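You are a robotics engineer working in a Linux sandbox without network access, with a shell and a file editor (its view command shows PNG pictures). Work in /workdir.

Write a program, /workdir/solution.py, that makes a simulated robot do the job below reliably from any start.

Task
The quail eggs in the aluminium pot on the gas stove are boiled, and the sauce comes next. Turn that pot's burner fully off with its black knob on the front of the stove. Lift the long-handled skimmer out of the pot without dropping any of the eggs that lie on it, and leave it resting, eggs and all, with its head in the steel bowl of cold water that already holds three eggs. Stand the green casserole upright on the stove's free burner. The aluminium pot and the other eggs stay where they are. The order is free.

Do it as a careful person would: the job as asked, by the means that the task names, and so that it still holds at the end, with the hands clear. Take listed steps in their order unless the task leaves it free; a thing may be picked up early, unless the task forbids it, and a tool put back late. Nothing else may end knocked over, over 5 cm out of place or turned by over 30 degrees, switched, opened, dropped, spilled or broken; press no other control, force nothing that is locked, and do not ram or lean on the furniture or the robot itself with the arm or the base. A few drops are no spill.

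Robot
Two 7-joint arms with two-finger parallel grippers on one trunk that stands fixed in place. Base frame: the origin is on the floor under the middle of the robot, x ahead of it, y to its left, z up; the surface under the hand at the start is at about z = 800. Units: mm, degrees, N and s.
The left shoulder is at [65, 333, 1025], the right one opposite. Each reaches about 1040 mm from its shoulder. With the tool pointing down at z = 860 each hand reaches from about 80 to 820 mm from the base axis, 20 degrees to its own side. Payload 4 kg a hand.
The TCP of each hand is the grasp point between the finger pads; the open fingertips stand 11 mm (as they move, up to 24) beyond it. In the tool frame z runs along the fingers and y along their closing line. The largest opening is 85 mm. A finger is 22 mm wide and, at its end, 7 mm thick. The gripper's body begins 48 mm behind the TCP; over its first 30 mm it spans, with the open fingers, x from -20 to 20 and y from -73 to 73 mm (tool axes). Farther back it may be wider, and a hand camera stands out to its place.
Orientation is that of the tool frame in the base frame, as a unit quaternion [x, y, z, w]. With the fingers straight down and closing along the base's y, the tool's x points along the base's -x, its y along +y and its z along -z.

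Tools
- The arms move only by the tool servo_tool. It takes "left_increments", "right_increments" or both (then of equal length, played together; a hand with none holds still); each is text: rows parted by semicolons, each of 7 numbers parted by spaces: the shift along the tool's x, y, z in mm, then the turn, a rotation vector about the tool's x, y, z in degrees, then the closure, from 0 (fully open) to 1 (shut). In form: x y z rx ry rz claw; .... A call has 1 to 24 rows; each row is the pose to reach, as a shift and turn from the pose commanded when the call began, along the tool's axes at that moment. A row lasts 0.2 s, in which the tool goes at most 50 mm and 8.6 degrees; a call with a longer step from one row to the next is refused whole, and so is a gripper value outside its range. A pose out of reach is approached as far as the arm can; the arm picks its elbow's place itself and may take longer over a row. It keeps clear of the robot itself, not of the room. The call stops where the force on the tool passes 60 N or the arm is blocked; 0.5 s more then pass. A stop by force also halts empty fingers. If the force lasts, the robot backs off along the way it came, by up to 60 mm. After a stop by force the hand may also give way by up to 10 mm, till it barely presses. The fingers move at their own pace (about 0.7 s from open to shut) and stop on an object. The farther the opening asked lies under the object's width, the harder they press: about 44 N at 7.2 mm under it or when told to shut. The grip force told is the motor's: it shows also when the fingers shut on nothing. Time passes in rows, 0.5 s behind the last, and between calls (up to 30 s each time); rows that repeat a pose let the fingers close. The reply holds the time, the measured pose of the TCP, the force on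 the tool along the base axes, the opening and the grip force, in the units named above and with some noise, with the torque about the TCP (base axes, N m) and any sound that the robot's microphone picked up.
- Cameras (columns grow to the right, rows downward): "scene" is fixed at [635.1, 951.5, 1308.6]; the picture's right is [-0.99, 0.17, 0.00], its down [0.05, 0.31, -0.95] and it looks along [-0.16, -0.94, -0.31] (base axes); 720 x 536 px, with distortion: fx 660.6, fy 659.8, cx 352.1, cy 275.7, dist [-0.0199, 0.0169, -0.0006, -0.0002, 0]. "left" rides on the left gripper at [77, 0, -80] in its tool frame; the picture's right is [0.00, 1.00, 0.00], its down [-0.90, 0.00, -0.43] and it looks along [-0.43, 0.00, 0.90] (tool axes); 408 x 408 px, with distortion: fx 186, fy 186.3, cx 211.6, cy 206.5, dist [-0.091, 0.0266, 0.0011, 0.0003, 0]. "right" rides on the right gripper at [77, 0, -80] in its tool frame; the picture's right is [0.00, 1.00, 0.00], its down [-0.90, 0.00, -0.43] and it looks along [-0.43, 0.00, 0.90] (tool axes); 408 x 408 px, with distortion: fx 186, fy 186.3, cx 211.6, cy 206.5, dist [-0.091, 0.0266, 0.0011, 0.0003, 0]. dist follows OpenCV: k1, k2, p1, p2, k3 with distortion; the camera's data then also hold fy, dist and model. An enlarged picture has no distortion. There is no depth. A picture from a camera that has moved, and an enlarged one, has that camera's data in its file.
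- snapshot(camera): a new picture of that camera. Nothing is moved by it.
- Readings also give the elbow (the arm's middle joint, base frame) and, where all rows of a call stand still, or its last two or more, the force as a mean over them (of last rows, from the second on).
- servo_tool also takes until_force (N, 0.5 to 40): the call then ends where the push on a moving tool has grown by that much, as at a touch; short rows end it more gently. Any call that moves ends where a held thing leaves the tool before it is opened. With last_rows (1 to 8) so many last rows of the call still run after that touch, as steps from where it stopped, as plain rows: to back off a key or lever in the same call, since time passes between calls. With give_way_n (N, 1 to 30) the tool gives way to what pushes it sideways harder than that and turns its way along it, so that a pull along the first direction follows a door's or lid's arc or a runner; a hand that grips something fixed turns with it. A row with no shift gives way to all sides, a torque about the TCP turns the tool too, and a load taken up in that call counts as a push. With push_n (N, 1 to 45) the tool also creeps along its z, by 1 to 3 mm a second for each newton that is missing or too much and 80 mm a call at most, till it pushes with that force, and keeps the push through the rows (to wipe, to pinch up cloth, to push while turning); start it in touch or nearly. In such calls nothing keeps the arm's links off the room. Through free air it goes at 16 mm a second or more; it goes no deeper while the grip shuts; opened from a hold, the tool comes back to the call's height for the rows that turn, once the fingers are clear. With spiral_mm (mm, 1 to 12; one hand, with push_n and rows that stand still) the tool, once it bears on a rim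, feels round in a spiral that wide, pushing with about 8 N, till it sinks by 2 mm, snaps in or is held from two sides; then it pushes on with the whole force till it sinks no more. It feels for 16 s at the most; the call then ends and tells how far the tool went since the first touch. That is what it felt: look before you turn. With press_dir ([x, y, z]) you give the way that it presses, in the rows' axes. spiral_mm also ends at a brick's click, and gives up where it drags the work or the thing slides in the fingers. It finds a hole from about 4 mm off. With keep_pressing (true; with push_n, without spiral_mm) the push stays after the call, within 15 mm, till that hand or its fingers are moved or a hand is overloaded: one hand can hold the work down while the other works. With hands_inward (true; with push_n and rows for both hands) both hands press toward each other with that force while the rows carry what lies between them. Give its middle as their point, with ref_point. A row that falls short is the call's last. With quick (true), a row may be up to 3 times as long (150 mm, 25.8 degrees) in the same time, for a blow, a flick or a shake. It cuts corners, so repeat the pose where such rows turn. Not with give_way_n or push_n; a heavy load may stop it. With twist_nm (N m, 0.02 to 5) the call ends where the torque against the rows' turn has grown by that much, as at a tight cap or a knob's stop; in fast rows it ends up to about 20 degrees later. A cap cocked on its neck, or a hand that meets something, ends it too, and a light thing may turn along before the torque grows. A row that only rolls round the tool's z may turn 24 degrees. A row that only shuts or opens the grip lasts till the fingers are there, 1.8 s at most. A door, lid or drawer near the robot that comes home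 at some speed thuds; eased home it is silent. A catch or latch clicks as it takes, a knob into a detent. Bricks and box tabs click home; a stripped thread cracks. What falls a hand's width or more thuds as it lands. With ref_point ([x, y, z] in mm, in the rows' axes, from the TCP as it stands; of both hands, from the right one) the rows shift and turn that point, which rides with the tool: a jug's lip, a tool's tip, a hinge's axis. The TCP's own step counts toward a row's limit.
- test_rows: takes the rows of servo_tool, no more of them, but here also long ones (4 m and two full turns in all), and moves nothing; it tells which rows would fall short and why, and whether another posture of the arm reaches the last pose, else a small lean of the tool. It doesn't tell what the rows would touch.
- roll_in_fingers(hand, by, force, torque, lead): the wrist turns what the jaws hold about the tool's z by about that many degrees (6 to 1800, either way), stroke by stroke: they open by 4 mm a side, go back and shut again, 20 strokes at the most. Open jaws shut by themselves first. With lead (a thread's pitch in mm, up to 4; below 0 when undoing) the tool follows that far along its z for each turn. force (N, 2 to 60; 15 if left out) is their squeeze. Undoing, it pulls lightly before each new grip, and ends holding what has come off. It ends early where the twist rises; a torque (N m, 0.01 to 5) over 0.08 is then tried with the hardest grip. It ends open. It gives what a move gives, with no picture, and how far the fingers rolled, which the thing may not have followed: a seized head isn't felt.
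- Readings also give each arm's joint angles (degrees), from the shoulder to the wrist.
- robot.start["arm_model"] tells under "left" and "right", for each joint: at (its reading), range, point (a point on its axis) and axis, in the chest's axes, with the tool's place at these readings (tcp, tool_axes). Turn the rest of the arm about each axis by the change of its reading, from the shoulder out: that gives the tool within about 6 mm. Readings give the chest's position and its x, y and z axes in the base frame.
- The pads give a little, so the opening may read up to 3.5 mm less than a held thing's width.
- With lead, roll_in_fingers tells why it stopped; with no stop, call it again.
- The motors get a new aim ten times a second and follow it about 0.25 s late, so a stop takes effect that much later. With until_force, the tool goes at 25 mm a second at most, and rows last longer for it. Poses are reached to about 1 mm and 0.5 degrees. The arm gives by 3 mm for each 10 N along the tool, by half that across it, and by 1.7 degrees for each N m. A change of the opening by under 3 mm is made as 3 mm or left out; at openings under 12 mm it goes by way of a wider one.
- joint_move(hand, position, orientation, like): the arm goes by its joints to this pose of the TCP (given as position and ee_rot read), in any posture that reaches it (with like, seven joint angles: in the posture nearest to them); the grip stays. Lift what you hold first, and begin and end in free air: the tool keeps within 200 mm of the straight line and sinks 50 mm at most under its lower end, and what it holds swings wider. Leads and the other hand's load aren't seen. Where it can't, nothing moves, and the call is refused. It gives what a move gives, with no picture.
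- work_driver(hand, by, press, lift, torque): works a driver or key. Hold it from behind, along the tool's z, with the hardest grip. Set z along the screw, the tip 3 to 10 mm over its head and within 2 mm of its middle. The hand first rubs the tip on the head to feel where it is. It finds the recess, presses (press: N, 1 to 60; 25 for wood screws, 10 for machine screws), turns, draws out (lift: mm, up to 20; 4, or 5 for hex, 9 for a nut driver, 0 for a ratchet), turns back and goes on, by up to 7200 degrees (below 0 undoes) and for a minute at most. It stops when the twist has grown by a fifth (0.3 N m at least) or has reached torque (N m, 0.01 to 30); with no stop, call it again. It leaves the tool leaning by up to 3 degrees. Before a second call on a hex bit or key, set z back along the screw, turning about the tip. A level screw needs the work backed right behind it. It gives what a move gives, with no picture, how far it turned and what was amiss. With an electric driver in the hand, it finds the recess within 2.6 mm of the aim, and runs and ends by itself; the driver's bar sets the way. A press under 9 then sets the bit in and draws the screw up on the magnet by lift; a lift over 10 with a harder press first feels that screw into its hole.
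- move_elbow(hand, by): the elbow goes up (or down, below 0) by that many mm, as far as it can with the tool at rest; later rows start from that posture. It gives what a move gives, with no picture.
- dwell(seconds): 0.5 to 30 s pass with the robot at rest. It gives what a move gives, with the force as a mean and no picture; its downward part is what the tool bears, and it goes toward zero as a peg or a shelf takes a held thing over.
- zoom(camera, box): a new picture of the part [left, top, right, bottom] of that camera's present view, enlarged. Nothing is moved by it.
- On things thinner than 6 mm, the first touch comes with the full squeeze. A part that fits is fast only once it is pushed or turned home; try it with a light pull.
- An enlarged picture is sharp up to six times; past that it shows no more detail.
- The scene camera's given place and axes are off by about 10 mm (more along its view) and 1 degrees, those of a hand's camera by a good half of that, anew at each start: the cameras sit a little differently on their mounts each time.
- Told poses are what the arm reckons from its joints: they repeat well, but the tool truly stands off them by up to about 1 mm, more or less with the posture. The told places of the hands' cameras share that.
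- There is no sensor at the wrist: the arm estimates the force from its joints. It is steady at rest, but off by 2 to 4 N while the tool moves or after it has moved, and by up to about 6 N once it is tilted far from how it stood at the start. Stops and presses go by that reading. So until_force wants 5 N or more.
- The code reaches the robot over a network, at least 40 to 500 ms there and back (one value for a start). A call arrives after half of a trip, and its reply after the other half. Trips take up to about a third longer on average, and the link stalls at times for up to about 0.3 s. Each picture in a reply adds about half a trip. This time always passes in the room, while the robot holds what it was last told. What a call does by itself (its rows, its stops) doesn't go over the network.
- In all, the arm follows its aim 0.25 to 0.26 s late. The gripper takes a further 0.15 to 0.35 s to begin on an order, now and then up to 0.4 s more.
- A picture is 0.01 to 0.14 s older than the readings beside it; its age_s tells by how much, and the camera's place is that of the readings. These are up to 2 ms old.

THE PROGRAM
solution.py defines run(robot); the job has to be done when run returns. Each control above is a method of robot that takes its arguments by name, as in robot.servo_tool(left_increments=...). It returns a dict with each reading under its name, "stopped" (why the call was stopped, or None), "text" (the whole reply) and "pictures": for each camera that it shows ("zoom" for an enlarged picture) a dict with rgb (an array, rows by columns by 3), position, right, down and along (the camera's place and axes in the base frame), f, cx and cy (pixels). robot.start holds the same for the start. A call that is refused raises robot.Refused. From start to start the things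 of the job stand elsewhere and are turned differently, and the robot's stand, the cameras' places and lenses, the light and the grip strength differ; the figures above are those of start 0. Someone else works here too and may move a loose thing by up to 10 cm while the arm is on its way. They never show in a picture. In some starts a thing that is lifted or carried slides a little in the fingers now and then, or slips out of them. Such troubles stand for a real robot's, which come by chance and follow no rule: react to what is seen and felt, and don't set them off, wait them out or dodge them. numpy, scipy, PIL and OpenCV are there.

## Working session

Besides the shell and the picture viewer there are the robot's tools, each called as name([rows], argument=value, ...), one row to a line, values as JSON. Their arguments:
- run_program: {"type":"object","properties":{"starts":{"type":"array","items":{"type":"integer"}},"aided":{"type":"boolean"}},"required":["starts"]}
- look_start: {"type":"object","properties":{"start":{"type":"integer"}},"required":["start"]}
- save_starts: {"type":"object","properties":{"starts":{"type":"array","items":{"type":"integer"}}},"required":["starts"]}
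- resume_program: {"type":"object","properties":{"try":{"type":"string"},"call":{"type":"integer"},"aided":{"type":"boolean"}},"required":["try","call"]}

Start 0 reads:
t: 0.0
left_position: [320.5, 196.7, 1220.4]
left_ee_rot: [0.002, 1.0, 0.0, 0.0]
left_force: [0.0, 0.0, 0.0]
left_moment: [0.0, 0.0, 0.0]
left_gripper_width: 85.3
left_grasp_force: 0.0
left_joint angles: [57.9, -2.5, 29.3, 76.6, 1.3, 105.6, 151.8]
left_elbow: [56.9, 346.1, 1445.1]
right_position: [363.8, -95.1, 1141.4]
right_ee_rot: [-0.001, 1.0, 0.001, 0.001]
right_force: [0.0, 0.0, 0.0]
right_moment: [0.0, 0.0, 0.0]
right_gripper_width: 85.3
right_grasp_force: 0.1
right_joint angles: [36.0, 9.5, -1.8, 78.4, 0.3, 91.9, 142.3]
right_elbow: [118.9, -294.0, 1440.0]
chest position: [-0.1, 0.0, 1024.8]
chest axes: [[1.0, -0.0002, 0.0], [0.0002, 1.0, 0.0], [0.0, 0.0, 1.0]]
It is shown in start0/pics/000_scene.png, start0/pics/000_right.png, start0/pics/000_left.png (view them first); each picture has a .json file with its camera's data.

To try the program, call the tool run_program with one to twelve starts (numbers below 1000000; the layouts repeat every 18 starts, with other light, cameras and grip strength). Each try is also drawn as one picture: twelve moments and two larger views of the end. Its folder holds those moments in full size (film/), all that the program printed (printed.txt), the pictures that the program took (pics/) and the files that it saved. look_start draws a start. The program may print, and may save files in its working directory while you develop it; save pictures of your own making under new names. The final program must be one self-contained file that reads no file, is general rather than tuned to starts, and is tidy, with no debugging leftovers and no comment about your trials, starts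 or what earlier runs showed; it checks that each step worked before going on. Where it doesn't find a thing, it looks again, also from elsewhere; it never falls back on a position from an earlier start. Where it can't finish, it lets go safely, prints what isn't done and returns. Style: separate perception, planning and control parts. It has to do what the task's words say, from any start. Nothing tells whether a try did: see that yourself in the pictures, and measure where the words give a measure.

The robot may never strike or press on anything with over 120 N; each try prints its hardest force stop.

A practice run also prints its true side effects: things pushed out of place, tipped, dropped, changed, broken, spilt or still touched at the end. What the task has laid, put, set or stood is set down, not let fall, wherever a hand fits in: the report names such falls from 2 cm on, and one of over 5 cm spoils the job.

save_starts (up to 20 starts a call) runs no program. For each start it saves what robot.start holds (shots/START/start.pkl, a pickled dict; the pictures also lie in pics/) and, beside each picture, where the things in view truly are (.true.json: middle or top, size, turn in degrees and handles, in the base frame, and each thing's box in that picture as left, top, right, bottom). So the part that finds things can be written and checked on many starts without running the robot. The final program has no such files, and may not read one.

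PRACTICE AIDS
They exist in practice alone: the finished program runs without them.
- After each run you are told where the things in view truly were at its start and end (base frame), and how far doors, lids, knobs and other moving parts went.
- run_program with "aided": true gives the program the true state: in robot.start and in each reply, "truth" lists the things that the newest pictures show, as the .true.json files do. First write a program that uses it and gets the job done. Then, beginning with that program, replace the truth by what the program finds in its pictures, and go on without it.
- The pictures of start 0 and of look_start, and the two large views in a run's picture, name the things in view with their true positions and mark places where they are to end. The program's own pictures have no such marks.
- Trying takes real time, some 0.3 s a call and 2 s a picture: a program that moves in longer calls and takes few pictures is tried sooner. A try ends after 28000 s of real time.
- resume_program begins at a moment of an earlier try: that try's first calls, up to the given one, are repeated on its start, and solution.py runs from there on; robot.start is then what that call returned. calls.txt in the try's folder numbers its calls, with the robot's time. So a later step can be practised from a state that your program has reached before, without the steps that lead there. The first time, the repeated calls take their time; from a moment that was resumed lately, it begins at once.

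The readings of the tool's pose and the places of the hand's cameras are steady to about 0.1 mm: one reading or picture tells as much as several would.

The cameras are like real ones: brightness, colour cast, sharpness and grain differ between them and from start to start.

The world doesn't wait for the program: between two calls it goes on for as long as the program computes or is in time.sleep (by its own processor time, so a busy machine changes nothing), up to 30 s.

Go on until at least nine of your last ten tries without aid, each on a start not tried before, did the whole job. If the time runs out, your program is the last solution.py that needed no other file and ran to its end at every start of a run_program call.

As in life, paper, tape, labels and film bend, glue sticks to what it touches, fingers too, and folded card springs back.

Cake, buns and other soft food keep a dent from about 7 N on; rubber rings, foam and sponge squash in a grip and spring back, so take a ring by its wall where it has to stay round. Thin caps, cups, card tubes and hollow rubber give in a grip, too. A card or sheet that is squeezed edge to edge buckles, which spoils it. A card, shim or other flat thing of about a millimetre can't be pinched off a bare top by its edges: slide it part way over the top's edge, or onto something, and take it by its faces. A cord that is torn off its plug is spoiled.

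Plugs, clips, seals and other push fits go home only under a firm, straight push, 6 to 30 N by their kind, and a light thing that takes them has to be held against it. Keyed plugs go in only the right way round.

```bash
cd /workdir; ls -laR . | head -50; cat start0/pics/*.json; nproc; free -g; python3 -c "import sys; print(sys.version)"; pip list 2>/dev/null
```

```text
.:
total 16
drwxr-xr-x  4 agent agent 4096 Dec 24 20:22 .
drwxr-xr-x 22 root  root  4096 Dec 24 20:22 ..
drwxr-xr-x  2 agent agent 4096 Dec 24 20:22 pics
drwxr-xr-x  3 agent agent 4096 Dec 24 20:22 start0

./pics:
total 8
drwxr-xr-x 2 agent agent 4096 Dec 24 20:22 .
drwxr-xr-x 4 agent agent 4096 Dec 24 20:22 ..

./start0:
total 12
drwxr-xr-x 3 agent agent 4096 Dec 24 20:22 .
drwxr-xr-x 4 agent agent 4096 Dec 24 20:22 ..
drwxr-xr-x 2 agent agent 4096 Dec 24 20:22 pics

./start0/pics:
total 948
drwxr-xr-x 2 agent agent   4096 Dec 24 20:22 .
drwxr-xr-x 3 agent agent   4096 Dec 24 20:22 ..
-rw-r--r-- 1 agent agent    269 Jan  1  1970 000_left.json
-rw-r--r-- 1 agent agent 225116 Jan  1  1970 000_left.png
-rw-r--r-- 1 agent agent    268 Jan  1  1970 000_right.json
-rw-r--r-- 1 agent agent 216526 Jan  1  1970 000_right.png
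-rw-r--r-- 1 agent agent    275 Jan  1  1970 000_scene.json
-rw-r--r-- 1 agent agent 505399 Jan  1  1970 000_scene.png
{"position": [244.3, 198.5, 1299.9], "right": [0.0044, 1.0, 0.001], "down": [0.9023, -0.0044, 0.4311], "along": [0.4311, -0.001, -0.9023], "f": 186.0, "cx": 211.6, "cy": 206.5, "fy": 186.3, "dist": [-0.091, 0.0266, 0.0011, 0.0003, 0], "model": "radial", "age_s": 0.031}{"position": [287.8, -95.7, 1220.7], "right": [-0.0005, 1.0, 0.0021], "down": [0.902, -0.0004, 0.4317], "along": [0.4317, 0.0021, -0.902], "f": 186.0, "cx": 211.6, "cy": 206.5, "fy": 186.3, "dist": [-0.091, 0.0266, 0.0011, 0.0003, 0], "model": "radial", "age_s": 0.02}{"position": [635.1, 951.5, 1308.6], "right": [-0.9854, 0.1701, 0.0], "down": [0.0532, 0.3082, -0.9498], "along": [-0.1616, -0.936, -0.3127], "f": 660.6, "cx": 352.1, "cy": 275.7, "fy": 659.8, "dist": [-0.0199, 0.0169, -0.0006, -0.0002, 0], "model": "radial", "age_s": 0.078}2
               total        used        free      shared  buff/cache   available
Mem:               3           0           3           0           0           3
Swap:              0           0           0
3.13.15 (main, Aug  5 2026, 12:25:43) [GCC 15.3.0]
```

View /workdir/start0/pics/000_scene.png

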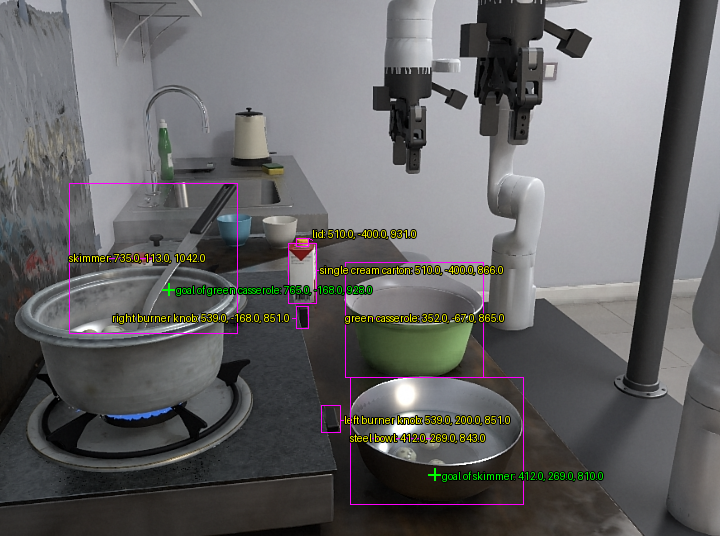

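View /workdir/start0/pics/000_right.png

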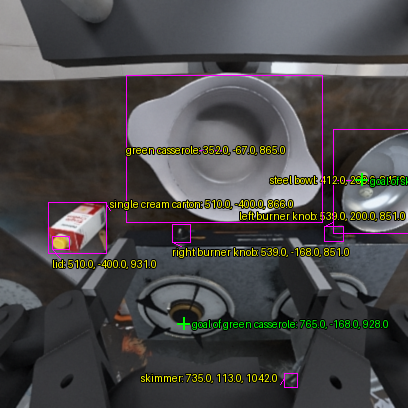

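View /workdir/start0/pics/000_left.png

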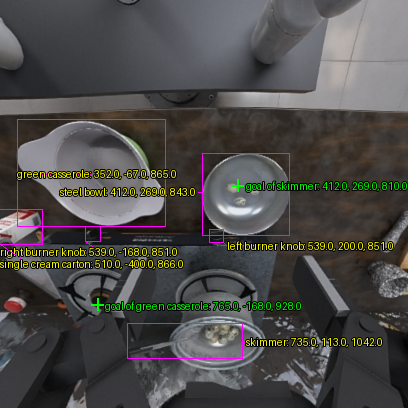

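save_starts(starts=[0,1,2,3,4,5,6,7,8,9,10,11,12,13,14,15,16,17])

```text
shots/0: start.pkl, pics/000_scene.true.json, pics/000_right.true.json, pics/000_left.true.json
shots/1: start.pkl, pics/000_scene.true.json, pics/000_right.true.json, pics/000_left.true.json
shots/2: start.pkl, pics/000_scene.true.json, pics/000_right.true.json, pics/000_left.true.json
shots/3: start.pkl, pics/000_scene.true.json, pics/000_right.true.json, pics/000_left.true.json
shots/4: start.pkl, pics/000_scene.true.json, pics/000_right.true.json, pics/000_left.true.json
shots/5: start.pkl, pics/000_scene.true.json, pics/000_right.true.json, pics/000_left.true.json
shots/6: start.pkl, pics/000_scene.true.json, pics/000_right.true.json, pics/000_left.true.json
shots/7: start.pkl, pics/000_scene.true.json, pics/000_right.true.json, pics/000_left.true.json
shots/8: start.pkl, pics/000_scene.true.json, pics/000_right.true.json, pics/000_left.true.json
shots/9: start.pkl, pics/000_scene.true.json, pics/000_right.true.json, pics/000_left.true.json
shots/10: start.pkl, pics/000_scene.true.json, pics/000_right.true.json, pics/000_left.true.json
shots/11: start.pkl, pics/000_scene.true.json, pics/000_right.true.json, pics/000_left.true.json
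shots/12: start.pkl, pics/000_scene.true.json, pics/000_right.true.json, pics/000_left.true.json
shots/13: start.pkl, pics/000_scene.true.json, pics/000_right.true.json, pics/000_left.true.json
shots/14: start.pkl, pics/000_scene.true.json, pics/000_right.true.json, pics/000_left.true.json
shots/15: start.pkl, pics/000_scene.true.json, pics/000_right.true.json, pics/000_left.true.json
shots/16: start.pkl, pics/000_scene.true.json, pics/000_right.true.json, pics/000_left.true.json
shots/17: start.pkl, pics/000_scene.true.json, pics/000_right.true.json, pics/000_left.true.json
```

```bash
cd /workdir; ls shots/0 shots/0/pics; cat shots/0/pics/*.true.json; python3 -c "
import pickle
s=pickle.load(open('shots/0/start.pkl','rb'))
for k,v in s.items():
    if k=='pictures':
        for c,p in v.items(): print(c,{kk:(vv if kk!='rgb' else vv.shape) for kk,vv in p.items()})
    else: print(k,repr(v))
"; python3 -c "
import numpy,scipy,cv2,PIL; print(numpy.__version__,scipy.__version__,cv2.__version__,PIL.__version__)"; python3 -c "import matplotlib"; python3 -c "import torch"; which gcc g++
```

```text
shots/0:
pics
start.pkl

shots/0/pics:
000_left.json
000_left.png
000_left.true.json
000_right.json
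000_right.png
000_right.true.json
000_scene.json
000_scene.png
000_scene.true.json
{"time_s": 0.0, "things": [{"name": "left burner knob", "centre": [539.0, 200.0, 851.0], "handles": [[531.0, 200.0, 851.0]], "moves": "turns", "axis": [-1.0, 0.0, 0.0], "pivot": [549.0, 200.0, 851.0], "now": 100.0, "shut_open": [0.0, 160.0], "box": [209, 229, 223, 242]}, {"name": "skimmer", "centre": [735.0, 113.0, 1042.0], "size": [357.0, 126.0, 155.0], "yaw": -121.0, "tilt": 3, "foot_top_z": [956.0, 1128.0], "box": [127, 323, 242, 358]}, {"name": "steel bowl", "centre": [412.0, 269.0, 843.0], "size": [210.0, 205.0, 86.0], "yaw": -97.0, "tilt": 0, "foot_top_z": [800.0, 886.0], "box": [202, 153, 289, 235]}, {"name": "green casserole", "centre": [352.0, -67.0, 865.0], "size": [316.0, 230.0, 131.0], "yaw": -110.0, "tilt": 0, "foot_top_z": [800.0, 931.0], "handles": [[399.0, 65.0, 920.0], [305.0, -199.0, 920.0]], "box": [17, 119, 165, 226]}, {"name": "right burner", "top": [765.0, -168.0, 928.0], "size": [220.0, 220.0], "yaw": -90.0}, {"name": "right burner knob", "centre": [539.0, -168.0, 851.0], "handles": [[531.0, -168.0, 851.0]], "moves": "turns", "axis": [-1.0, 0.0, 0.0], "pivot": [548.0, -168.0, 851.0], "now": 0.0, "shut_open": [0.0, 160.0], "box": [85, 226, 100, 241]}, {"name": "lid", "centre": [510.0, -400.0, 931.0], "size": [27.0, 27.0, 11.0], "yaw": -100.0, "tilt": 0, "foot_top_z": [925.0, 936.0]}, {"name": "single cream carton", "centre": [510.0, -400.0, 866.0], "size": [57.0, 57.0, 133.0], "yaw": -100.0, "tilt": 0, "foot_top_z": [800.0, 933.0], "box": [-1, 209, 42, 244]}]}{"time_s": 0.0, "things": [{"name": "left burner knob", "centre": [539.0, 200.0, 851.0], "handles": [[531.0, 200.0, 851.0]], "moves": "turns", "axis": [-1.0, 0.0, 0.0], "pivot": [549.0, 200.0, 851.0], "now": 100.0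, "shut_open": [0.0, 160.0], "box": [324, 226, 343, 241]}, {"name": "skimmer", "centre": [735.0, 113.0, 1042.0], "size": [357.0, 126.0, 155.0], "yaw": -121.0, "tilt": 3, "foot_top_z": [956.0, 1128.0], "box": [284, 373, 297, 387]}, {"name": "steel bowl", "centre": [412.0, 269.0, 843.0], "size": [210.0, 205.0, 86.0], "yaw": -97.0, "tilt": 0, "foot_top_z": [800.0, 886.0], "box": [333, 129, 424, 233]}, {"name": "green casserole", "centre": [352.0, -67.0, 865.0], "size": [316.0, 230.0, 131.0], "yaw": -110.0, "tilt": 0, "foot_top_z": [800.0, 931.0], "handles": [[399.0, 65.0, 920.0], [305.0, -199.0, 920.0]], "box": [126, 75, 322, 222]}, {"name": "right burner", "top": [765.0, -168.0, 928.0], "size": [220.0, 220.0], "yaw": -90.0}, {"name": "right burner knob", "centre": [539.0, -168.0, 851.0], "handles": [[531.0, -168.0, 851.0]], "moves": "turns", "axis": [-1.0, 0.0, 0.0], "pivot": [548.0, -168.0, 851.0], "now": 0.0, "shut_open": [0.0, 160.0], "box": [172, 224, 190, 242]}, {"name": "lid", "centre": [510.0, -400.0, 931.0], "size": [27.0, 27.0, 11.0], "yaw": -100.0, "tilt": 0, "foot_top_z": [925.0, 936.0], "box": [52, 236, 69, 249]}, {"name": "single cream carton", "centre": [510.0, -400.0, 866.0], "size": [57.0, 57.0, 133.0], "yaw": -100.0, "tilt": 0, "foot_top_z": [800.0, 933.0], "box": [48, 202, 106, 253]}]}{"time_s": 0.0, "things": [{"name": "left burner knob", "centre": [539.0, 200.0, 851.0], "handles": [[531.0, 200.0, 851.0]], "moves": "turns", "axis": [-1.0, 0.0, 0.0], "pivot": [549.0, 200.0, 851.0], "now": 100.0, "shut_open": [0.0, 160.0], "box": [321, 405, 340, 432]}, {"name": "skimmer", "centre": [735.0, 113.0, 1042.0], "size": [357.0, 126.0, 155.0], "yaw": -121.0, "tilt": 3, "foot_top_z": [956.0, 1128.0], "box": [69, 183, 237, 333]}, {"name": "steel bowl", "centre": [412.0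, 269.0, 843.0], "size": [210.0, 205.0, 86.0], "yaw": -97.0, "tilt": 0, "foot_top_z": [800.0, 886.0], "box": [350, 377, 523, 504]}, {"name": "green casserole", "centre": [352.0, -67.0, 865.0], "size": [316.0, 230.0, 131.0], "yaw": -110.0, "tilt": 0, "foot_top_z": [800.0, 931.0], "handles": [[399.0, 65.0, 920.0], [305.0, -199.0, 920.0]], "box": [345, 262, 483, 377]}, {"name": "right burner", "top": [765.0, -168.0, 928.0], "size": [220.0, 220.0], "yaw": -90.0}, {"name": "right burner knob", "centre": [539.0, -168.0, 851.0], "handles": [[531.0, -168.0, 851.0]], "moves": "turns", "axis": [-1.0, 0.0, 0.0], "pivot": [548.0, -168.0, 851.0], "now": 0.0, "shut_open": [0.0, 160.0], "box": [296, 306, 308, 328]}, {"name": "lid", "centre": [510.0, -400.0, 931.0], "size": [27.0, 27.0, 11.0], "yaw": -100.0, "tilt": 0, "foot_top_z": [925.0, 936.0], "box": [296, 238, 308, 246]}, {"name": "single cream carton", "centre": [510.0, -400.0, 866.0], "size": [57.0, 57.0, 133.0], "yaw": -100.0, "tilt": 0, "foot_top_z": [800.0, 933.0], "box": [288, 243, 316, 303]}]}stopped None
text 't: 0.0\nleft_position: [320.5, 196.7, 1220.4]\nleft_ee_rot: [0.002, 1.0, 0.0, 0.0]\nleft_force: [0.0, 0.0, 0.0]\nleft_moment: [0.0, 0.0, 0.0]\nleft_gripper_width: 85.3\nleft_grasp_force: 0.0\nleft_joint angles: [57.9, -2.5, 29.3, 76.6, 1.3, 105.6, 151.8]\nleft_elbow: [56.9, 346.1, 1445.1]\nright_position: [363.8, -95.1, 1141.4]\nright_ee_rot: [-0.001, 1.0, 0.001, 0.001]\nright_force: [0.0, 0.0, 0.0]\nright_moment: [0.0, 0.0, 0.0]\nright_gripper_width: 85.3\nright_grasp_force: 0.1\nright_joint angles: [36.0, 9.5, -1.8, 78.4, 0.3, 91.9, 142.3]\nright_elbow: [118.9, -294.0, 1440.0]\nchest position: [-0.1, 0.0, 1024.8]\nchest axes: [[1.0, -0.0002, 0.0], [0.0002, 1.0, 0.0], [0.0, 0.0, 1.0]]'
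t 0.0
left_position [320.5, 196.7, 1220.4]
left_ee_rot [0.002, 1.0, 0.0, 0.0]
left_force [0.0, 0.0, 0.0]
left_moment [0.0, 0.0, 0.0]
left_gripper_width 85.3
left_grasp_force 0.0
left_joint angles [57.9, -2.5, 29.3, 76.6, 1.3, 105.6, 151.8]
left_elbow [56.9, 346.1, 1445.1]
right_position [363.8, -95.1, 1141.4]
right_ee_rot [-0.001, 1.0, 0.001, 0.001]
right_force [0.0, 0.0, 0.0]
right_moment [0.0, 0.0, 0.0]
right_gripper_width 85.3
right_grasp_force 0.1
right_joint angles [36.0, 9.5, -1.8, 78.4, 0.3, 91.9, 142.3]
right_elbow [118.9, -294.0, 1440.0]
chest position [-0.1, 0.0, 1024.8]
chest axes [[1.0, -0.0002, 0.0], [0.0002, 1.0, 0.0], [0.0, 0.0, 1.0]]
scene {'position': array([ 635.1,  951.5, 1308.6]), 'right': array([-0.9854,  0.1701,  0.    ]), 'down': array([ 0.0532,  0.3082, -0.9498]), 'along': array([-0.1616, -0.936 , -0.3127]), 'f': 660.6, 'cx': 352.1, 'cy': 275.7, 'fy': 659.8, 'dist': array([-0.0199,  0.0169, -0.0006, -0.0002,  0.    ]), 'model': 'radial', 'age_s': 0.078, 'rgb': (536, 720, 3)}
right {'position': array([ 287.8,  -95.7, 1220.7]), 'right': array([-5.0e-04,  1.0e+00,  2.1e-03]), 'down': array([ 9.020e-01, -4.000e-04,  4.317e-01]), 'along': array([ 0.4317,  0.0021, -0.902 ]), 'f': 186.0, 'cx': 211.6, 'cy': 206.5, 'fy': 186.3, 'dist': array([-0.091 ,  0.0266,  0.0011,  0.0003,  0.    ]), 'model': 'radial', 'age_s': 0.02, 'rgb': (408, 408, 3)}
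left {'position': array([ 244.3,  198.5, 1299.9]), 'right': array([0.0044, 1.    , 0.001 ]), 'down': array([ 0.9023, -0.0044,  0.4311]), 'along': array([ 0.4311, -0.001 , -0.9023]), 'f': 186.0, 'cx': 211.6, 'cy': 206.5, 'fy': 186.3, 'dist': array([-0.091 ,  0.0266,  0.0011,  0.0003,  0.    ]), 'model': 'radial', 'age_s': 0.031, 'rgb': (408, 408, 3)}
arm_model {'left': {'at': [57.94, -2.5, 29.27, 76.58, 1.32, 105.6, 151.84], 'range': [[-175.0, 175.0], [-126.0, 126.0], [-175.0, 175.0], [2.0, 145.0], [-175.0, 175.0], [-117.0, 117.0], [-175.0, 175.0]], 'point': [[60.0, 330.0, -128.4], [64.6, 332.9, 0.0], [65.1, 344.0, 210.2], [57.1, 346.2, 420.5], [230.7, 245.3, 476.7], [320.5, 196.7, 505.2], [320.4, 196.6, 337.7]], 'axis': [[0.0, 0.0, -1.0], [0.8475, 0.5308, 0.0], [-0.0232, 0.037, 0.999], [0.4801, 0.877, -0.0213], [0.8476, -0.4574, 0.269], [0.4747, 0.8801, 0.0008], [0.0004, 0.0007, -1.0]], 'slides': [False, False, False, False, False, False, False], 'tcp': [320.5, 196.7, 195.7], 'tool_axes': [[-1.0, 0.0032, -0.0004], [0.0032, 1.0, 0.0007], [0.0004, 0.0007, -1.0]]}, 'right': {'at': [36.04, 9.52, -1.79, 78.45, 0.26, 91.92, 142.3], 'range': [[-175.0, 175.0], [-126.0, 126.0], [-175.0, 175.0], [2.0, 145.0], [-175.0, 175.0], [-117.0, 117.0], [-175.0, 175.0]], 'point': [[60.0, -330.0, -128.4], [63.2, -334.3, 0.0], [95.0, -319.0, 207.5], [119.3, -293.5, 415.0], [280.0, -160.9, 422.4], [363.5, -95.9, 426.2], [363.6, -95.4, 258.8]], 'axis': [[0.0, 0.0, 1.0], [-0.5883, 0.8086, 0.0], [-0.1337, -0.0973, -0.9862], [-0.6129, 0.7902, 0.0052], [-0.7898, -0.6124, -0.0356], [-0.6128, 0.7903, 0.0007], [-0.0012, -0.0018, 1.0]], 'slides': [False, False, False, False, False, False, False], 'tcp': [363.8, -95.2, 116.7], 'tool_axes': [[-1.0, -0.0015, -0.0012], [-0.0015, 1.0, 0.0018], [0.0012, 0.0018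, -1.0]]}}
2.3.5 1.16.1 4.12.0 12.3.0Traceback (most recent call last):
  File "<string>", line 1, in <module>
    import matplotlib
ModuleNotFoundError: No module named 'matplotlib'
Traceback (most recent call last):
  File "<string>", line 1, in <module>
    import torch
ModuleNotFoundError: No module named 'torch'
which: no gcc in (/usr/local/sbin:/usr/local/bin:/usr/sbin:/usr/bin:/sbin:/bin)
which: no g++ in (/usr/local/sbin:/usr/local/bin:/usr/sbin:/usr/bin:/sbin:/bin)
```

```bash
cd /workdir; mkdir -p dev; cat > dev/list.py <<'E'
import json,pickle,sys,glob,numpy as np
def truth(s):
    d={}
    for c in ['scene','left','right']:
        for t in json.load(open(f'shots/{s}/pics/000_{c}.true.json'))['things']:
            d.setdefault(t['name'],t)
    return d
if __name__=='__main__':
  for s in range(18):
    st=pickle.load(open(f'shots/{s}/start.pkl','rb'))
    print('==',s,'L',st['left_position'],'R',st['right_position'],'chest',st['chest position'],'cam',st['pictures']['scene']['position'])
    for n,t in sorted(truth(s).items()):
        print('   ',n,{k:v for k,v in t.items() if k not in('name','box','moves','shut_open')})
E
python3 dev/list.py | cut -c1-220 | head -120
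python3 - <<'E'
import pickle,cv2,numpy as np
for g in range(2):
    ims=[]
    for s in range(9*g,9*g+9):
        st=pickle.load(open(f'/workdir/shots/{s}/start.pkl','rb'))
        im=cv2.resize(st['pictures']['scene']['rgb'][:,:,::-1],(600,447))
        cv2.putText(im,str(s),(5,25),0,1,(0,255,255),2)
        ims.append(im)
    cv2.imwrite(f'/workdir/dev/scenes{g}.jpg',np.vstack([np.hstack(ims[i*3:i*3+3]) for i in range(3)]))
E
```

```text
== 0 L [320.5, 196.7, 1220.4] R [363.8, -95.1, 1141.4] chest [-0.1, 0.0, 1024.8] cam [ 635.1  951.5 1308.6]
    green casserole {'centre': [352.0, -67.0, 865.0], 'size': [316.0, 230.0, 131.0], 'yaw': -110.0, 'tilt': 0, 'foot_top_z': [800.0, 931.0], 'handles': [[399.0, 65.0, 920.0], [305.0, -199.0, 920.0]]}
    left burner knob {'centre': [539.0, 200.0, 851.0], 'handles': [[531.0, 200.0, 851.0]], 'axis': [-1.0, 0.0, 0.0], 'pivot': [549.0, 200.0, 851.0], 'now': 100.0}
    lid {'centre': [510.0, -400.0, 931.0], 'size': [27.0, 27.0, 11.0], 'yaw': -100.0, 'tilt': 0, 'foot_top_z': [925.0, 936.0]}
    right burner {'top': [765.0, -168.0, 928.0], 'size': [220.0, 220.0], 'yaw': -90.0}
    right burner knob {'centre': [539.0, -168.0, 851.0], 'handles': [[531.0, -168.0, 851.0]], 'axis': [-1.0, 0.0, 0.0], 'pivot': [548.0, -168.0, 851.0], 'now': 0.0}
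    single cream carton {'centre': [510.0, -400.0, 866.0], 'size': [57.0, 57.0, 133.0], 'yaw': -100.0, 'tilt': 0, 'foot_top_z': [800.0, 933.0]}
    skimmer {'centre': [735.0, 113.0, 1042.0], 'size': [357.0, 126.0, 155.0], 'yaw': -121.0, 'tilt': 3, 'foot_top_z': [956.0, 1128.0]}
    steel bowl {'centre': [412.0, 269.0, 843.0], 'size': [210.0, 205.0, 86.0], 'yaw': -97.0, 'tilt': 0, 'foot_top_z': [800.0, 886.0]}
== 1 L [399.0, 228.8, 1141.4] R [426.7, -171.9, 1141.3] chest [-0.0, -0.0, 1024.9] cam [  85.3 -841.7 1228.4]
    aluminium pot {'centre': [765.0, 200.0, 984.0], 'size': [250.0, 250.0, 112.0], 'yaw': -90.0, 'tilt': 0, 'foot_top_z': [928.0, 1040.0]}
    burner cap {'centre': [765.0, -168.0, 908.0], 'size': [86.0, 86.0, 12.0], 'yaw': -90.0, 'tilt': 0, 'foot_top_z': [902.0, 914.0]}
    green casserole {'centre': [370.0, -228.0, 865.0], 'size': [316.0, 230.0, 131.0], 'yaw': 0.0, 'tilt': 0, 'foot_top_z': [800.0, 931.0], 'handles': [[230.0, -228.0, 920.0], [510.0, -228.0, 920.0]]}
    left burner knob {'centre': [539.0, 200.0, 851.0], 'handles': [[531.0, 200.0, 851.0]], 'axis': [-1.0, 0.0, 0.0], 'pivot': [549.0, 200.0, 851.0], 'now': 100.0}
    lid {'centre': [510.0, -400.0, 931.0], 'size': [27.0, 27.0, 11.0], 'yaw': -100.0, 'tilt': 0, 'foot_top_z': [925.0, 936.0]}
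    pan support {'centre': [772.0, -178.0, 910.0], 'size': [254.0, 267.0, 35.0], 'yaw': -54.0, 'tilt': 0, 'foot_top_z': [893.0, 928.0]}
    quail egg {'centre': [758.0, 222.0, 981.0], 'size': [34.0, 27.0, 27.0], 'yaw': 59.0, 'tilt': 164, 'foot_top_z': [962.0, 999.0]}
    right burner {'top': [765.0, -168.0, 928.0], 'size': [220.0, 220.0], 'yaw': -90.0}
    right burner knob {'centre': [539.0, -168.0, 851.0], 'handles': [[531.0, -168.0, 851.0]], 'axis': [-1.0, 0.0, 0.0], 'pivot': [548.0, -168.0, 851.0], 'now': 0.0}
    single cream carton {'centre': [510.0, -400.0, 866.0], 'size': [57.0, 57.0, 133.0], 'yaw': -100.0, 'tilt': 0, 'foot_top_z': [800.0, 933.0]}
    skimmer {'centre': [735.0, 113.0, 1042.0], 'size': [357.0, 126.0, 155.0], 'yaw': -121.0, 'tilt': 3, 'foot_top_z': [956.0, 1128.0]}
    steel bowl {'centre': [327.0, 101.0, 843.0], 'size': [210.0, 205.0, 86.0], 'yaw': -144.0, 'tilt': 0, 'foot_top_z': [800.0, 886.0]}
== 2 L [421.9, 182.6, 1140.9] R [366.9, -82.4, 1140.9] chest [0.1, 0.0, 1024.8] cam [ 416.6 -854.6 1455.9]
    aluminium pot {'centre': [815.0, 150.0, 984.0], 'size': [250.0, 250.0, 112.0], 'yaw': -90.0, 'tilt': 0, 'foot_top_z': [928.0, 1040.0]}
    green casserole {'centre': [382.0, -185.0, 865.0], 'size': [316.0, 230.0, 131.0], 'yaw': -3.0, 'tilt': 0, 'foot_top_z': [800.0, 931.0], 'handles': [[242.0, -178.0, 920.0], [522.0, -192.0, 920.0]]}
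    left burner knob {'centre': [589.0, 150.0, 851.0], 'handles': [[581.0, 150.0, 851.0]], 'axis': [-1.0, 0.0, 0.0], 'pivot': [598.0, 150.0, 851.0], 'now': 100.0}
    quail egg {'centre': [808.0, 172.0, 981.0], 'size': [34.0, 27.0, 27.0], 'yaw': 59.0, 'tilt': 164, 'foot_top_z': [962.0, 999.0]}
    right burner {'top': [815.0, -218.0, 928.0], 'size': [220.0, 220.0], 'yaw': -90.0}
    right burner knob {'centre': [589.0, -218.0, 851.0], 'handles': [[581.0, -218.0, 851.0]], 'axis': [-1.0, 0.0, 0.0], 'pivot': [598.0, -218.0, 851.0], 'now': 0.0}
    skimmer {'centre': [785.0, 63.0, 1042.0], 'size': [357.0, 126.0, 155.0], 'yaw': -121.0, 'tilt': 3, 'foot_top_z': [956.0, 1128.0]}
    steel bowl {'centre': [403.0, 271.0, 843.0], 'size': [210.0, 205.0, 86.0], 'yaw': -93.0, 'tilt': 0, 'foot_top_z': [800.0, 886.0]}
== 3 L [372.5, 270.4, 1196.1] R [369.2, -72.6, 1141.2] chest [0.1, 0.2, 1024.9] cam [ 125.1  888.7 1370.8]
    aluminium pot {'centre': [765.0, 250.0, 984.0], 'size': [250.0, 250.0, 112.0], 'yaw': -90.0, 'tilt': 0, 'foot_top_z': [928.0, 1040.0]}
    green casserole {'centre': [339.0, -126.0, 865.0], 'size': [316.0, 230.0, 131.0], 'yaw': -83.0, 'tilt': 0, 'foot_top_z': [800.0, 931.0], 'handles': [[322.0, 13.0, 920.0], [356.0, -265.0, 920.0]]}
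    left burner knob {'centre': [539.0, 250.0, 851.0], 'handles': [[531.0, 250.0, 851.0]], 'axis': [-1.0, 0.0, 0.0], 'pivot': [549.0, 250.0, 851.0], 'now': 100.0}
    lid {'centre': [510.0, -350.0, 931.0], 'size': [27.0, 27.0, 11.0], 'yaw': -100.0, 'tilt': 0, 'foot_top_z': [925.0, 936.0]}
    quail egg {'centre': [758.0, 272.0, 981.0], 'size': [34.0, 27.0, 27.0], 'yaw': 59.0, 'tilt': 164, 'foot_top_z': [962.0, 999.0]}
    right burner {'top': [765.0, -118.0, 928.0], 'size': [220.0, 220.0], 'yaw': -90.0}
    right burner knob {'centre': [539.0, -118.0, 851.0], 'handles': [[531.0, -118.0, 851.0]], 'axis': [-1.0, 0.0, 0.0], 'pivot': [548.0, -118.0, 851.0], 'now': 0.0}
    single cream carton {'centre': [510.0, -350.0, 866.0], 'size': [57.0, 57.0, 133.0], 'yaw': -100.0, 'tilt': 0, 'foot_top_z': [800.0, 933.0]}
    skimmer {'centre': [735.0, 163.0, 1042.0], 'size': [357.0, 126.0, 155.0], 'yaw': -121.0, 'tilt': 3, 'foot_top_z': [956.0, 1128.0]}
    steel bowl {'centre': [374.0, 371.0, 843.0], 'size': [210.0, 205.0, 86.0], 'yaw': 180.0, 'tilt': 0, 'foot_top_z': [800.0, 886.0]}
== 4 L [401.4, 224.9, 1141.1] R [434.8, -149.7, 1141.1] chest [0.1, -0.0, 1024.8] cam [  494.  -1232.2  1353. ]
    aluminium pot {'centre': [765.0, 200.0, 984.0], 'size': [250.0, 250.0, 112.0], 'yaw': -90.0, 'tilt': 0, 'foot_top_z': [928.0, 1040.0]}
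    burner cap {'centre': [765.0, -168.0, 908.0], 'size': [86.0, 86.0, 12.0], 'yaw': -90.0, 'tilt': 0, 'foot_top_z': [902.0, 914.0]}
    green casserole {'centre': [380.0, -220.0, 865.0], 'size': [316.0, 230.0, 131.0], 'yaw': -90.0, 'tilt': 0, 'foot_top_z': [800.0, 931.0], 'handles': [[380.0, -80.0, 920.0], [380.0, -360.0, 920.0]]}
    left burner knob {'centre': [539.0, 200.0, 851.0], 'handles': [[531.0, 200.0, 851.0]], 'axis': [-1.0, 0.0, 0.0], 'pivot': [549.0, 200.0, 851.0], 'now': 100.0}
    lid {'centre': [510.0, -400.0, 931.0], 'size': [27.0, 27.0, 11.0], 'yaw': -100.0, 'tilt': 0, 'foot_top_z': [925.0, 936.0]}
    pan support {'centre': [772.0, -178.0, 910.0], 'size': [254.0, 267.0, 35.0], 'yaw': -54.0, 'tilt': 0, 'foot_top_z': [893.0, 928.0]}
    quail egg {'centre': [758.0, 222.0, 981.0], 'size': [34.0, 27.0, 27.0], 'yaw': 59.0, 'tilt': 164, 'foot_top_z': [962.0, 999.0]}
    right burner {'top': [765.0, -168.0, 928.0], 'size': [220.0, 220.0], 'yaw': -90.0}
    right burner knob {'centre': [539.0, -168.0, 851.0], 'handles': [[531.0, -168.0, 851.0]], 'axis': [-1.0, 0.0, 0.0], 'pivot': [548.0, -168.0, 851.0], 'now': 0.0}
    single cream carton {'centre': [510.0, -400.0, 866.0], 'size': [57.0, 57.0, 133.0], 'yaw': -100.0, 'tilt': 0, 'foot_top_z': [800.0, 933.0]}
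    skimmer {'centre': [735.0, 113.0, 1042.0], 'size': [357.0, 126.0, 155.0], 'yaw': -121.0, 'tilt': 3, 'foot_top_z': [956.0, 1128.0]}
    steel bowl {'centre': [406.0, 215.0, 843.0], 'size': [210.0, 205.0, 86.0], 'yaw': -5.0, 'tilt': 0, 'foot_top_z': [800.0, 886.0]}
== 5 L [373.2, 269.2, 1141.3] R [371.9, -56.0, 1141.1] chest [0.1, -0.1, 1024.9] cam [ 643.2  976.3 1402.6]
    green casserole {'centre': [372.0, -154.0, 865.0], 'size': [316.0, 230.0, 131.0], 'yaw': -80.0, 'tilt': 0, 'foot_top_z': [800.0, 931.0], 'handles': [[347.0, -16.0, 920.0], [397.0, -292.0, 920.0]]}
    left burner knob {'centre': [589.0, 200.0, 851.0], 'handles': [[581.0, 200.0, 851.0]], 'axis': [-1.0, 0.0, 0.0], 'pivot': [599.0, 200.0, 851.0], 'now': 100.0}
    lid {'centre': [560.0, -400.0, 931.0], 'size': [27.0, 27.0, 11.0], 'yaw': -100.0, 'tilt': 0, 'foot_top_z': [925.0, 936.0]}
    right burner {'top': [815.0, -168.0, 928.0], 'size': [220.0, 220.0], 'yaw': -90.0}
    right burner knob {'centre': [589.0, -168.0, 851.0], 'handles': [[581.0, -168.0, 851.0]], 'axis': [-1.0, 0.0, 0.0], 'pivot': [598.0, -168.0, 851.0], 'now': 0.0}
    skimmer {'centre': [785.0, 113.0, 1042.0], 'size': [357.0, 126.0, 155.0], 'yaw': -121.0, 'tilt': 3, 'foot_top_z': [956.0, 1128.0]}
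    steel bowl {'centre': [408.0, 340.0, 843.0], 'size': [210.0, 205.0, 86.0], 'yaw': -115.0, 'tilt': 0, 'foot_top_z': [800.0, 886.0]}
== 6 L [319.9, 198.1, 1219.3] R [364.9, -90.4, 1141.1] chest [0.0, 0.0, 1024.8] cam [ 511.1  853.6 1338.9]
    green casserole {'centre': [328.0, -230.0, 865.0], 'size': [316.0, 230.0, 131.0], 'yaw': 0.0, 'tilt': 0, 'foot_top_z': [800.0, 931.0], 'handles': [[188.0, -231.0, 920.0], [468.0, -229.0, 920.0]]}
    left burner knob {'centre': [539.0, 200.0, 851.0], 'handles': [[531.0, 200.0, 851.0]], 'axis': [-1.0, 0.0, 0.0], 'pivot': [548.0, 200.0, 851.0], 'now': 100.0}
    lid {'centre': [510.0, -400.0, 931.0], 'size': [27.0, 27.0, 11.0], 'yaw': -100.0, 'tilt': 0, 'foot_top_z': [925.0, 936.0]}
    right burner {'top': [765.0, -168.0, 928.0], 'size': [220.0, 220.0], 'yaw': -90.0}
    right burner knob {'centre': [539.0, -168.0, 851.0], 'handles': [[531.0, -168.0, 851.0]], 'axis': [-1.0, 0.0, 0.0], 'pivot': [548.0, -168.0, 851.0], 'now': 0.0}
    single cream carton {'centre': [510.0, -400.0, 866.0], 'size': [57.0, 57.0, 133.0], 'yaw': -100.0, 'tilt': 0, 'foot_top_z': [800.0, 933.0]}
    skimmer {'centre': [735.0, 113.0, 1042.0], 'size': [357.0, 126.0, 155.0], 'yaw': -121.0, 'tilt': 3, 'foot_top_z': [956.0, 1128.0]}
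    steel bowl {'centre': [368.0, 172.0, 843.0], 'size': [210.0, 205.0, 86.0], 'yaw': -122.0, 'tilt': 0, 'foot_top_z': [800.0, 886.0]}
== 7 L [398.9, 228.4, 1141.6] R [355.1, -123.1, 1204.6] chest [0.1, 0.0, 1024.8] cam [  520.9 -1056.4  1275.2]
    aluminium pot {'centre': [765.0, 200.0, 984.0], 'size': [250.0, 250.0, 112.0], 'yaw': -90.0, 'tilt': 0, 'foot_top_z': [928.0, 1040.0]}
    green casserole {'centre': [318.0, -358.0, 865.0], 'size': [316.0, 230.0, 131.0], 'yaw': -81.0, 'tilt': 0, 'foot_top_z': [800.0, 931.0], 'handles': [[297.0, -220.0, 920.0], [339.0, -496.0, 920.0]]}
    left burner knob {'centre': [539.0, 200.0, 851.0], 'handles': [[531.0, 200.0, 851.0]], 'axis': [-1.0, 0.0, 0.0], 'pivot': [549.0, 200.0, 851.0], 'now': 100.0}
    lid {'centre': [510.0, -400.0, 931.0], 'size': [27.0, 27.0, 11.0], 'yaw': -100.0, 'tilt': 0, 'foot_top_z': [925.0, 936.0]}
    pan support {'centre': [765.0, 187.0, 910.0], 'size': [254.0, 267.0, 35.0], 'yaw': -90.0, 'tilt': 0, 'foot_top_z': [893.0, 928.0]}
    quail egg {'centre': [758.0, 222.0, 981.0], 'size': [34.0, 27.0, 27.0], 'yaw': 59.0, 'tilt': 164, 'foot_top_z': [962.0, 999.0]}
    right burner {'top': [765.0, -168.0, 928.0], 'size': [220.0, 220.0], 'yaw': -90.0}
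    right burner knob {'centre': [539.0, -168.0, 851.0], 'handles': [[531.0, -168.0, 851.0]], 'axis': [-1.0, 0.0, 0.0], 'pivot': [548.0, -168.0, 851.0], 'now': 0.0}
    skimmer {'centre': [735.0, 113.0, 1042.0], 'size': [357.0, 126.0, 155.0], 'yaw': -121.0, 'tilt': 3, 'foot_top_z': [956.0, 1128.0]}
    steel bowl {'centre': [348.0, 197.0, 843.0], 'size': [210.0, 205.0, 86.0], 'yaw': 123.0, 'tilt': 0, 'foot_top_z': [800.0, 886.0]}
== 8 L [344.5, 150.3, 1209.6] R [363.0, -97.1, 1180.4] chest [0.1, 0.0, 1024.8] cam [ 123.5  789.1 1205.2]
    green casserole {'centre': [380.0, -220.0, 865.0], 'size': [316.0, 230.0, 131.0], 'yaw': -90.0, 'tilt': 0, 'foot_top_z': [800.0, 931.0], 'handles': [[380.0, -80.0, 920.0], [380.0, -360.0, 920.0]]}
    left burner knob {'centre': [539.0, 200.0, 851.0], 'handles': [[531.0, 200.0, 851.0]], 'axis': [-1.0, 0.0, 0.0], 'pivot': [548.0, 200.0, 851.0], 'now': 100.0}
    lid {'centre': [510.0, -400.0, 931.0], 'size': [27.0, 27.0, 11.0], 'yaw': -100.0, 'tilt': 0, 'foot_top_z': [925.0, 936.0]}
    right burner {'top': [765.0, -168.0, 928.0], 'size': [220.0, 220.0], 'yaw': -90.0}
    right burner knob {'centre': [539.0, -168.0, 851.0], 'handles': [[531.0, -168.0, 851.0]], 'axis': [-1.0, 0.0, 0.0], 'pivot': [548.0, -168.0, 851.0], 'now': 0.0}
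    skimmer {'centre': [735.0, 113.0, 1042.0], 'size': [357.0, 126.0, 155.0], 'yaw': -121.0, 'tilt': 3, 'foot_top_z': [956.0, 1128.0]}
    steel bowl {'centre': [335.0, 109.0, 843.0], 'size': [210.0, 205.0, 86.0], 'yaw': 136.0, 'tilt': 0, 'foot_top_z': [800.0, 886.0]}
== 9 L [352.6, 130.1, 1221.5] R [361.2, -102.2, 1141.3] chest [-0.0, 0.2, 1024.8] cam [ 586.4  801.1 1366.8]
    green casserole {'centre': [380.0, -220.0, 865.0], 'size': [316.0, 230.0, 131.0], 'yaw': -90.0, 'tilt': 0, 'foot_top_z': [800.0, 931.0], 'handles': [[380.0, -80.0, 920.0], [380.0, -360.0, 920.0]]}
    left burner knob {'centre': [539.0, 200.0, 851.0], 'handles': [[531.0, 200.0, 851.0]], 'axis': [-1.0, 0.0, 0.0], 'pivot': [548.0, 200.0, 851.0], 'now': 100.0}
    lid {'centre': [510.0, -400.0, 931.0], 'size': [27.0, 27.0, 11.0], 'yaw': -100.0, 'tilt': 0, 'foot_top_z': [925.0, 936.0]}
    right burner {'top': [765.0, -168.0, 928.0], 'size': [220.0, 220.0], 'yaw': -90.0}
    right burner knob {'centre': [539.0, -168.0, 851.0], 'handles': [[531.0, -168.0, 851.0]], 'axis': [-1.0, 0.0, 0.0], 'pivot': [548.0, -168.0, 851.0], 'now': 0.0}
    single cream carton {'centre': [510.0, -400.0, 866.0], 'size': [57.0, 57.0, 133.0], 'yaw': -100.0, 'tilt': 0, 'foot_top_z': [800.0, 933.0]}
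    skimmer {'centre': [735.0, 113.0, 1042.0], 'size': [357.0, 126.0, 155.0], 'yaw': -121.0, 'tilt': 3, 'foot_top_z': [956.0, 1128.0]}
    steel bowl {'centre': [376.0, 101.0, 843.0], 'size': [210.0, 205.0, 86.0], 'yaw': 19.0, 'tilt': 0, 'foot_top_z': [800.0, 886.0]}
== 10 L [352.3, 132.2, 1221.2] R [425.5, -175.2, 1141.1] chest [0.0, 0.0, 1025.0] cam [ 687.6 -864.8 1432.5]
    green casserole {'centre': [412.0, -176.0, 865.0], 'size': [316.0, 230.0, 131.0], 'yaw': 179.0, 'tilt': 0, 'foot_top_z': [800.0, 931.0], 'handles': [[552.0, -179.0, 920.0], [272.0, -173.0, 920.0]]}
    left burner knob {'centre': [589.0, 150.0, 851.0], 'handles': [[581.0, 150.0, 851.0]], 'axis': [-1.0, 0.0, 0.0], 'pivot': [599.0, 150.0, 851.0], 'now': 100.0}
    lid {'centre': [560.0, -450.0, 931.0], 'size': [27.0, 27.0, 11.0], 'yaw': -100.0, 'tilt': 0, 'foot_top_z': [925.0, 936.0]}
    right burner {'top': [815.0, -218.0, 928.0], 'size': [220.0, 220.0], 'yaw': -90.0}
    right burner knob {'centre': [589.0, -218.0, 851.0], 'handles': [[581.0, -218.0, 851.0]], 'axis': [-1.0, 0.0, 0.0], 'pivot': [598.0, -218.0, 851.0], 'now': 0.0}
    single cream carton {'centre': [560.0, -450.0, 866.0], 'size': [57.0, 57.0, 133.0], 'yaw': -100.0, 'tilt': 0, 'foot_top_z': [800.0, 933.0]}
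    skimmer {'centre': [785.0, 63.0, 1042.0], 'size': [357.0, 126.0, 155.0], 'yaw': -121.0, 'tilt': 3, 'foot_top_z': [956.0, 1128.0]}
    steel bowl {'centre': [422.0, 190.0, 843.0], 'size': [210.0, 205.0, 86.0], 'yaw': 108.0, 'tilt': 0, 'foot_top_z': [800.0, 886.0]}
== 11 L [318.6, 199.1, 1215.9] R [368.3, -77.0, 1141.1] chest [-0.0, 0.1, 1024.7] cam [ 260.8 1197.1 1522. ]
    green casserole {'centre': [316.0, -153.0, 865.0], 'size': [316.0, 230.0, 131.0], 'yaw': 102.0, 'tilt': 0, 'foot_top_z': [800.0, 931.0], 'handles': [[345.0, -290.0, 920.0], [287.0, -16.0, 920.0]]}
    left burner knob {'centre': [539.0, 250.0, 851.0], 'handles': [[531.0, 250.0, 851.0]], 'axis': [-1.0, 0.0, 0.0], 'pivot': [549.0, 250.0, 851.0], 'now': 100.0}
    lid {'centre': [510.0, -350.0, 931.0], 'size': [27.0, 27.0, 11.0], 'yaw': -100.0, 'tilt': 0, 'foot_top_z': [925.0, 936.0]}
    right burner {'top': [765.0, -118.0, 928.0], 'size': [220.0, 220.0], 'yaw': -90.0}
    right burner knob {'centre': [539.0, -118.0, 851.0], 'handles': [[531.0, -118.0, 851.0]], 'axis': [-1.0, 0.0, 0.0], 'pivot': [548.0, -118.0, 851.0], 'now': 0.0}
    single cream carton {'centre': [510.0, -350.0, 866.0], 'size': [57.0, 57.0, 133.0], 'yaw': -100.0, 'tilt': 0, 'foot_top_z': [800.0, 933.0]}
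    skimmer {'centre': [735.0, 163.0, 1042.0], 'size': [357.0, 126.0, 155.0], 'yaw': -121.0, 'tilt': 3, 'foot_top_z': [956.0, 1128.0]}
    steel bowl {'centre': [418.0, 305.0, 843.0], 'size': [210.0, 205.0, 86.0], 'yaw': -7.0, 'tilt': 0, 'foot_top_z': [800.0, 886.0]}
== 12 L [372.4, 269.5, 1175.0] R [457.3, -48.1, 1141.3] chest [0.2, 0.2, 1024.8] cam [ 611.8 -820.3 1384.6]
    aluminium pot {'centre': [765.0, 200.0, 984.0], 'size': [250.0, 250.0, 112.0], 'yaw': -90.0, 'tilt': 0, 'foot_top_z': [928.0, 1040.0]}
```

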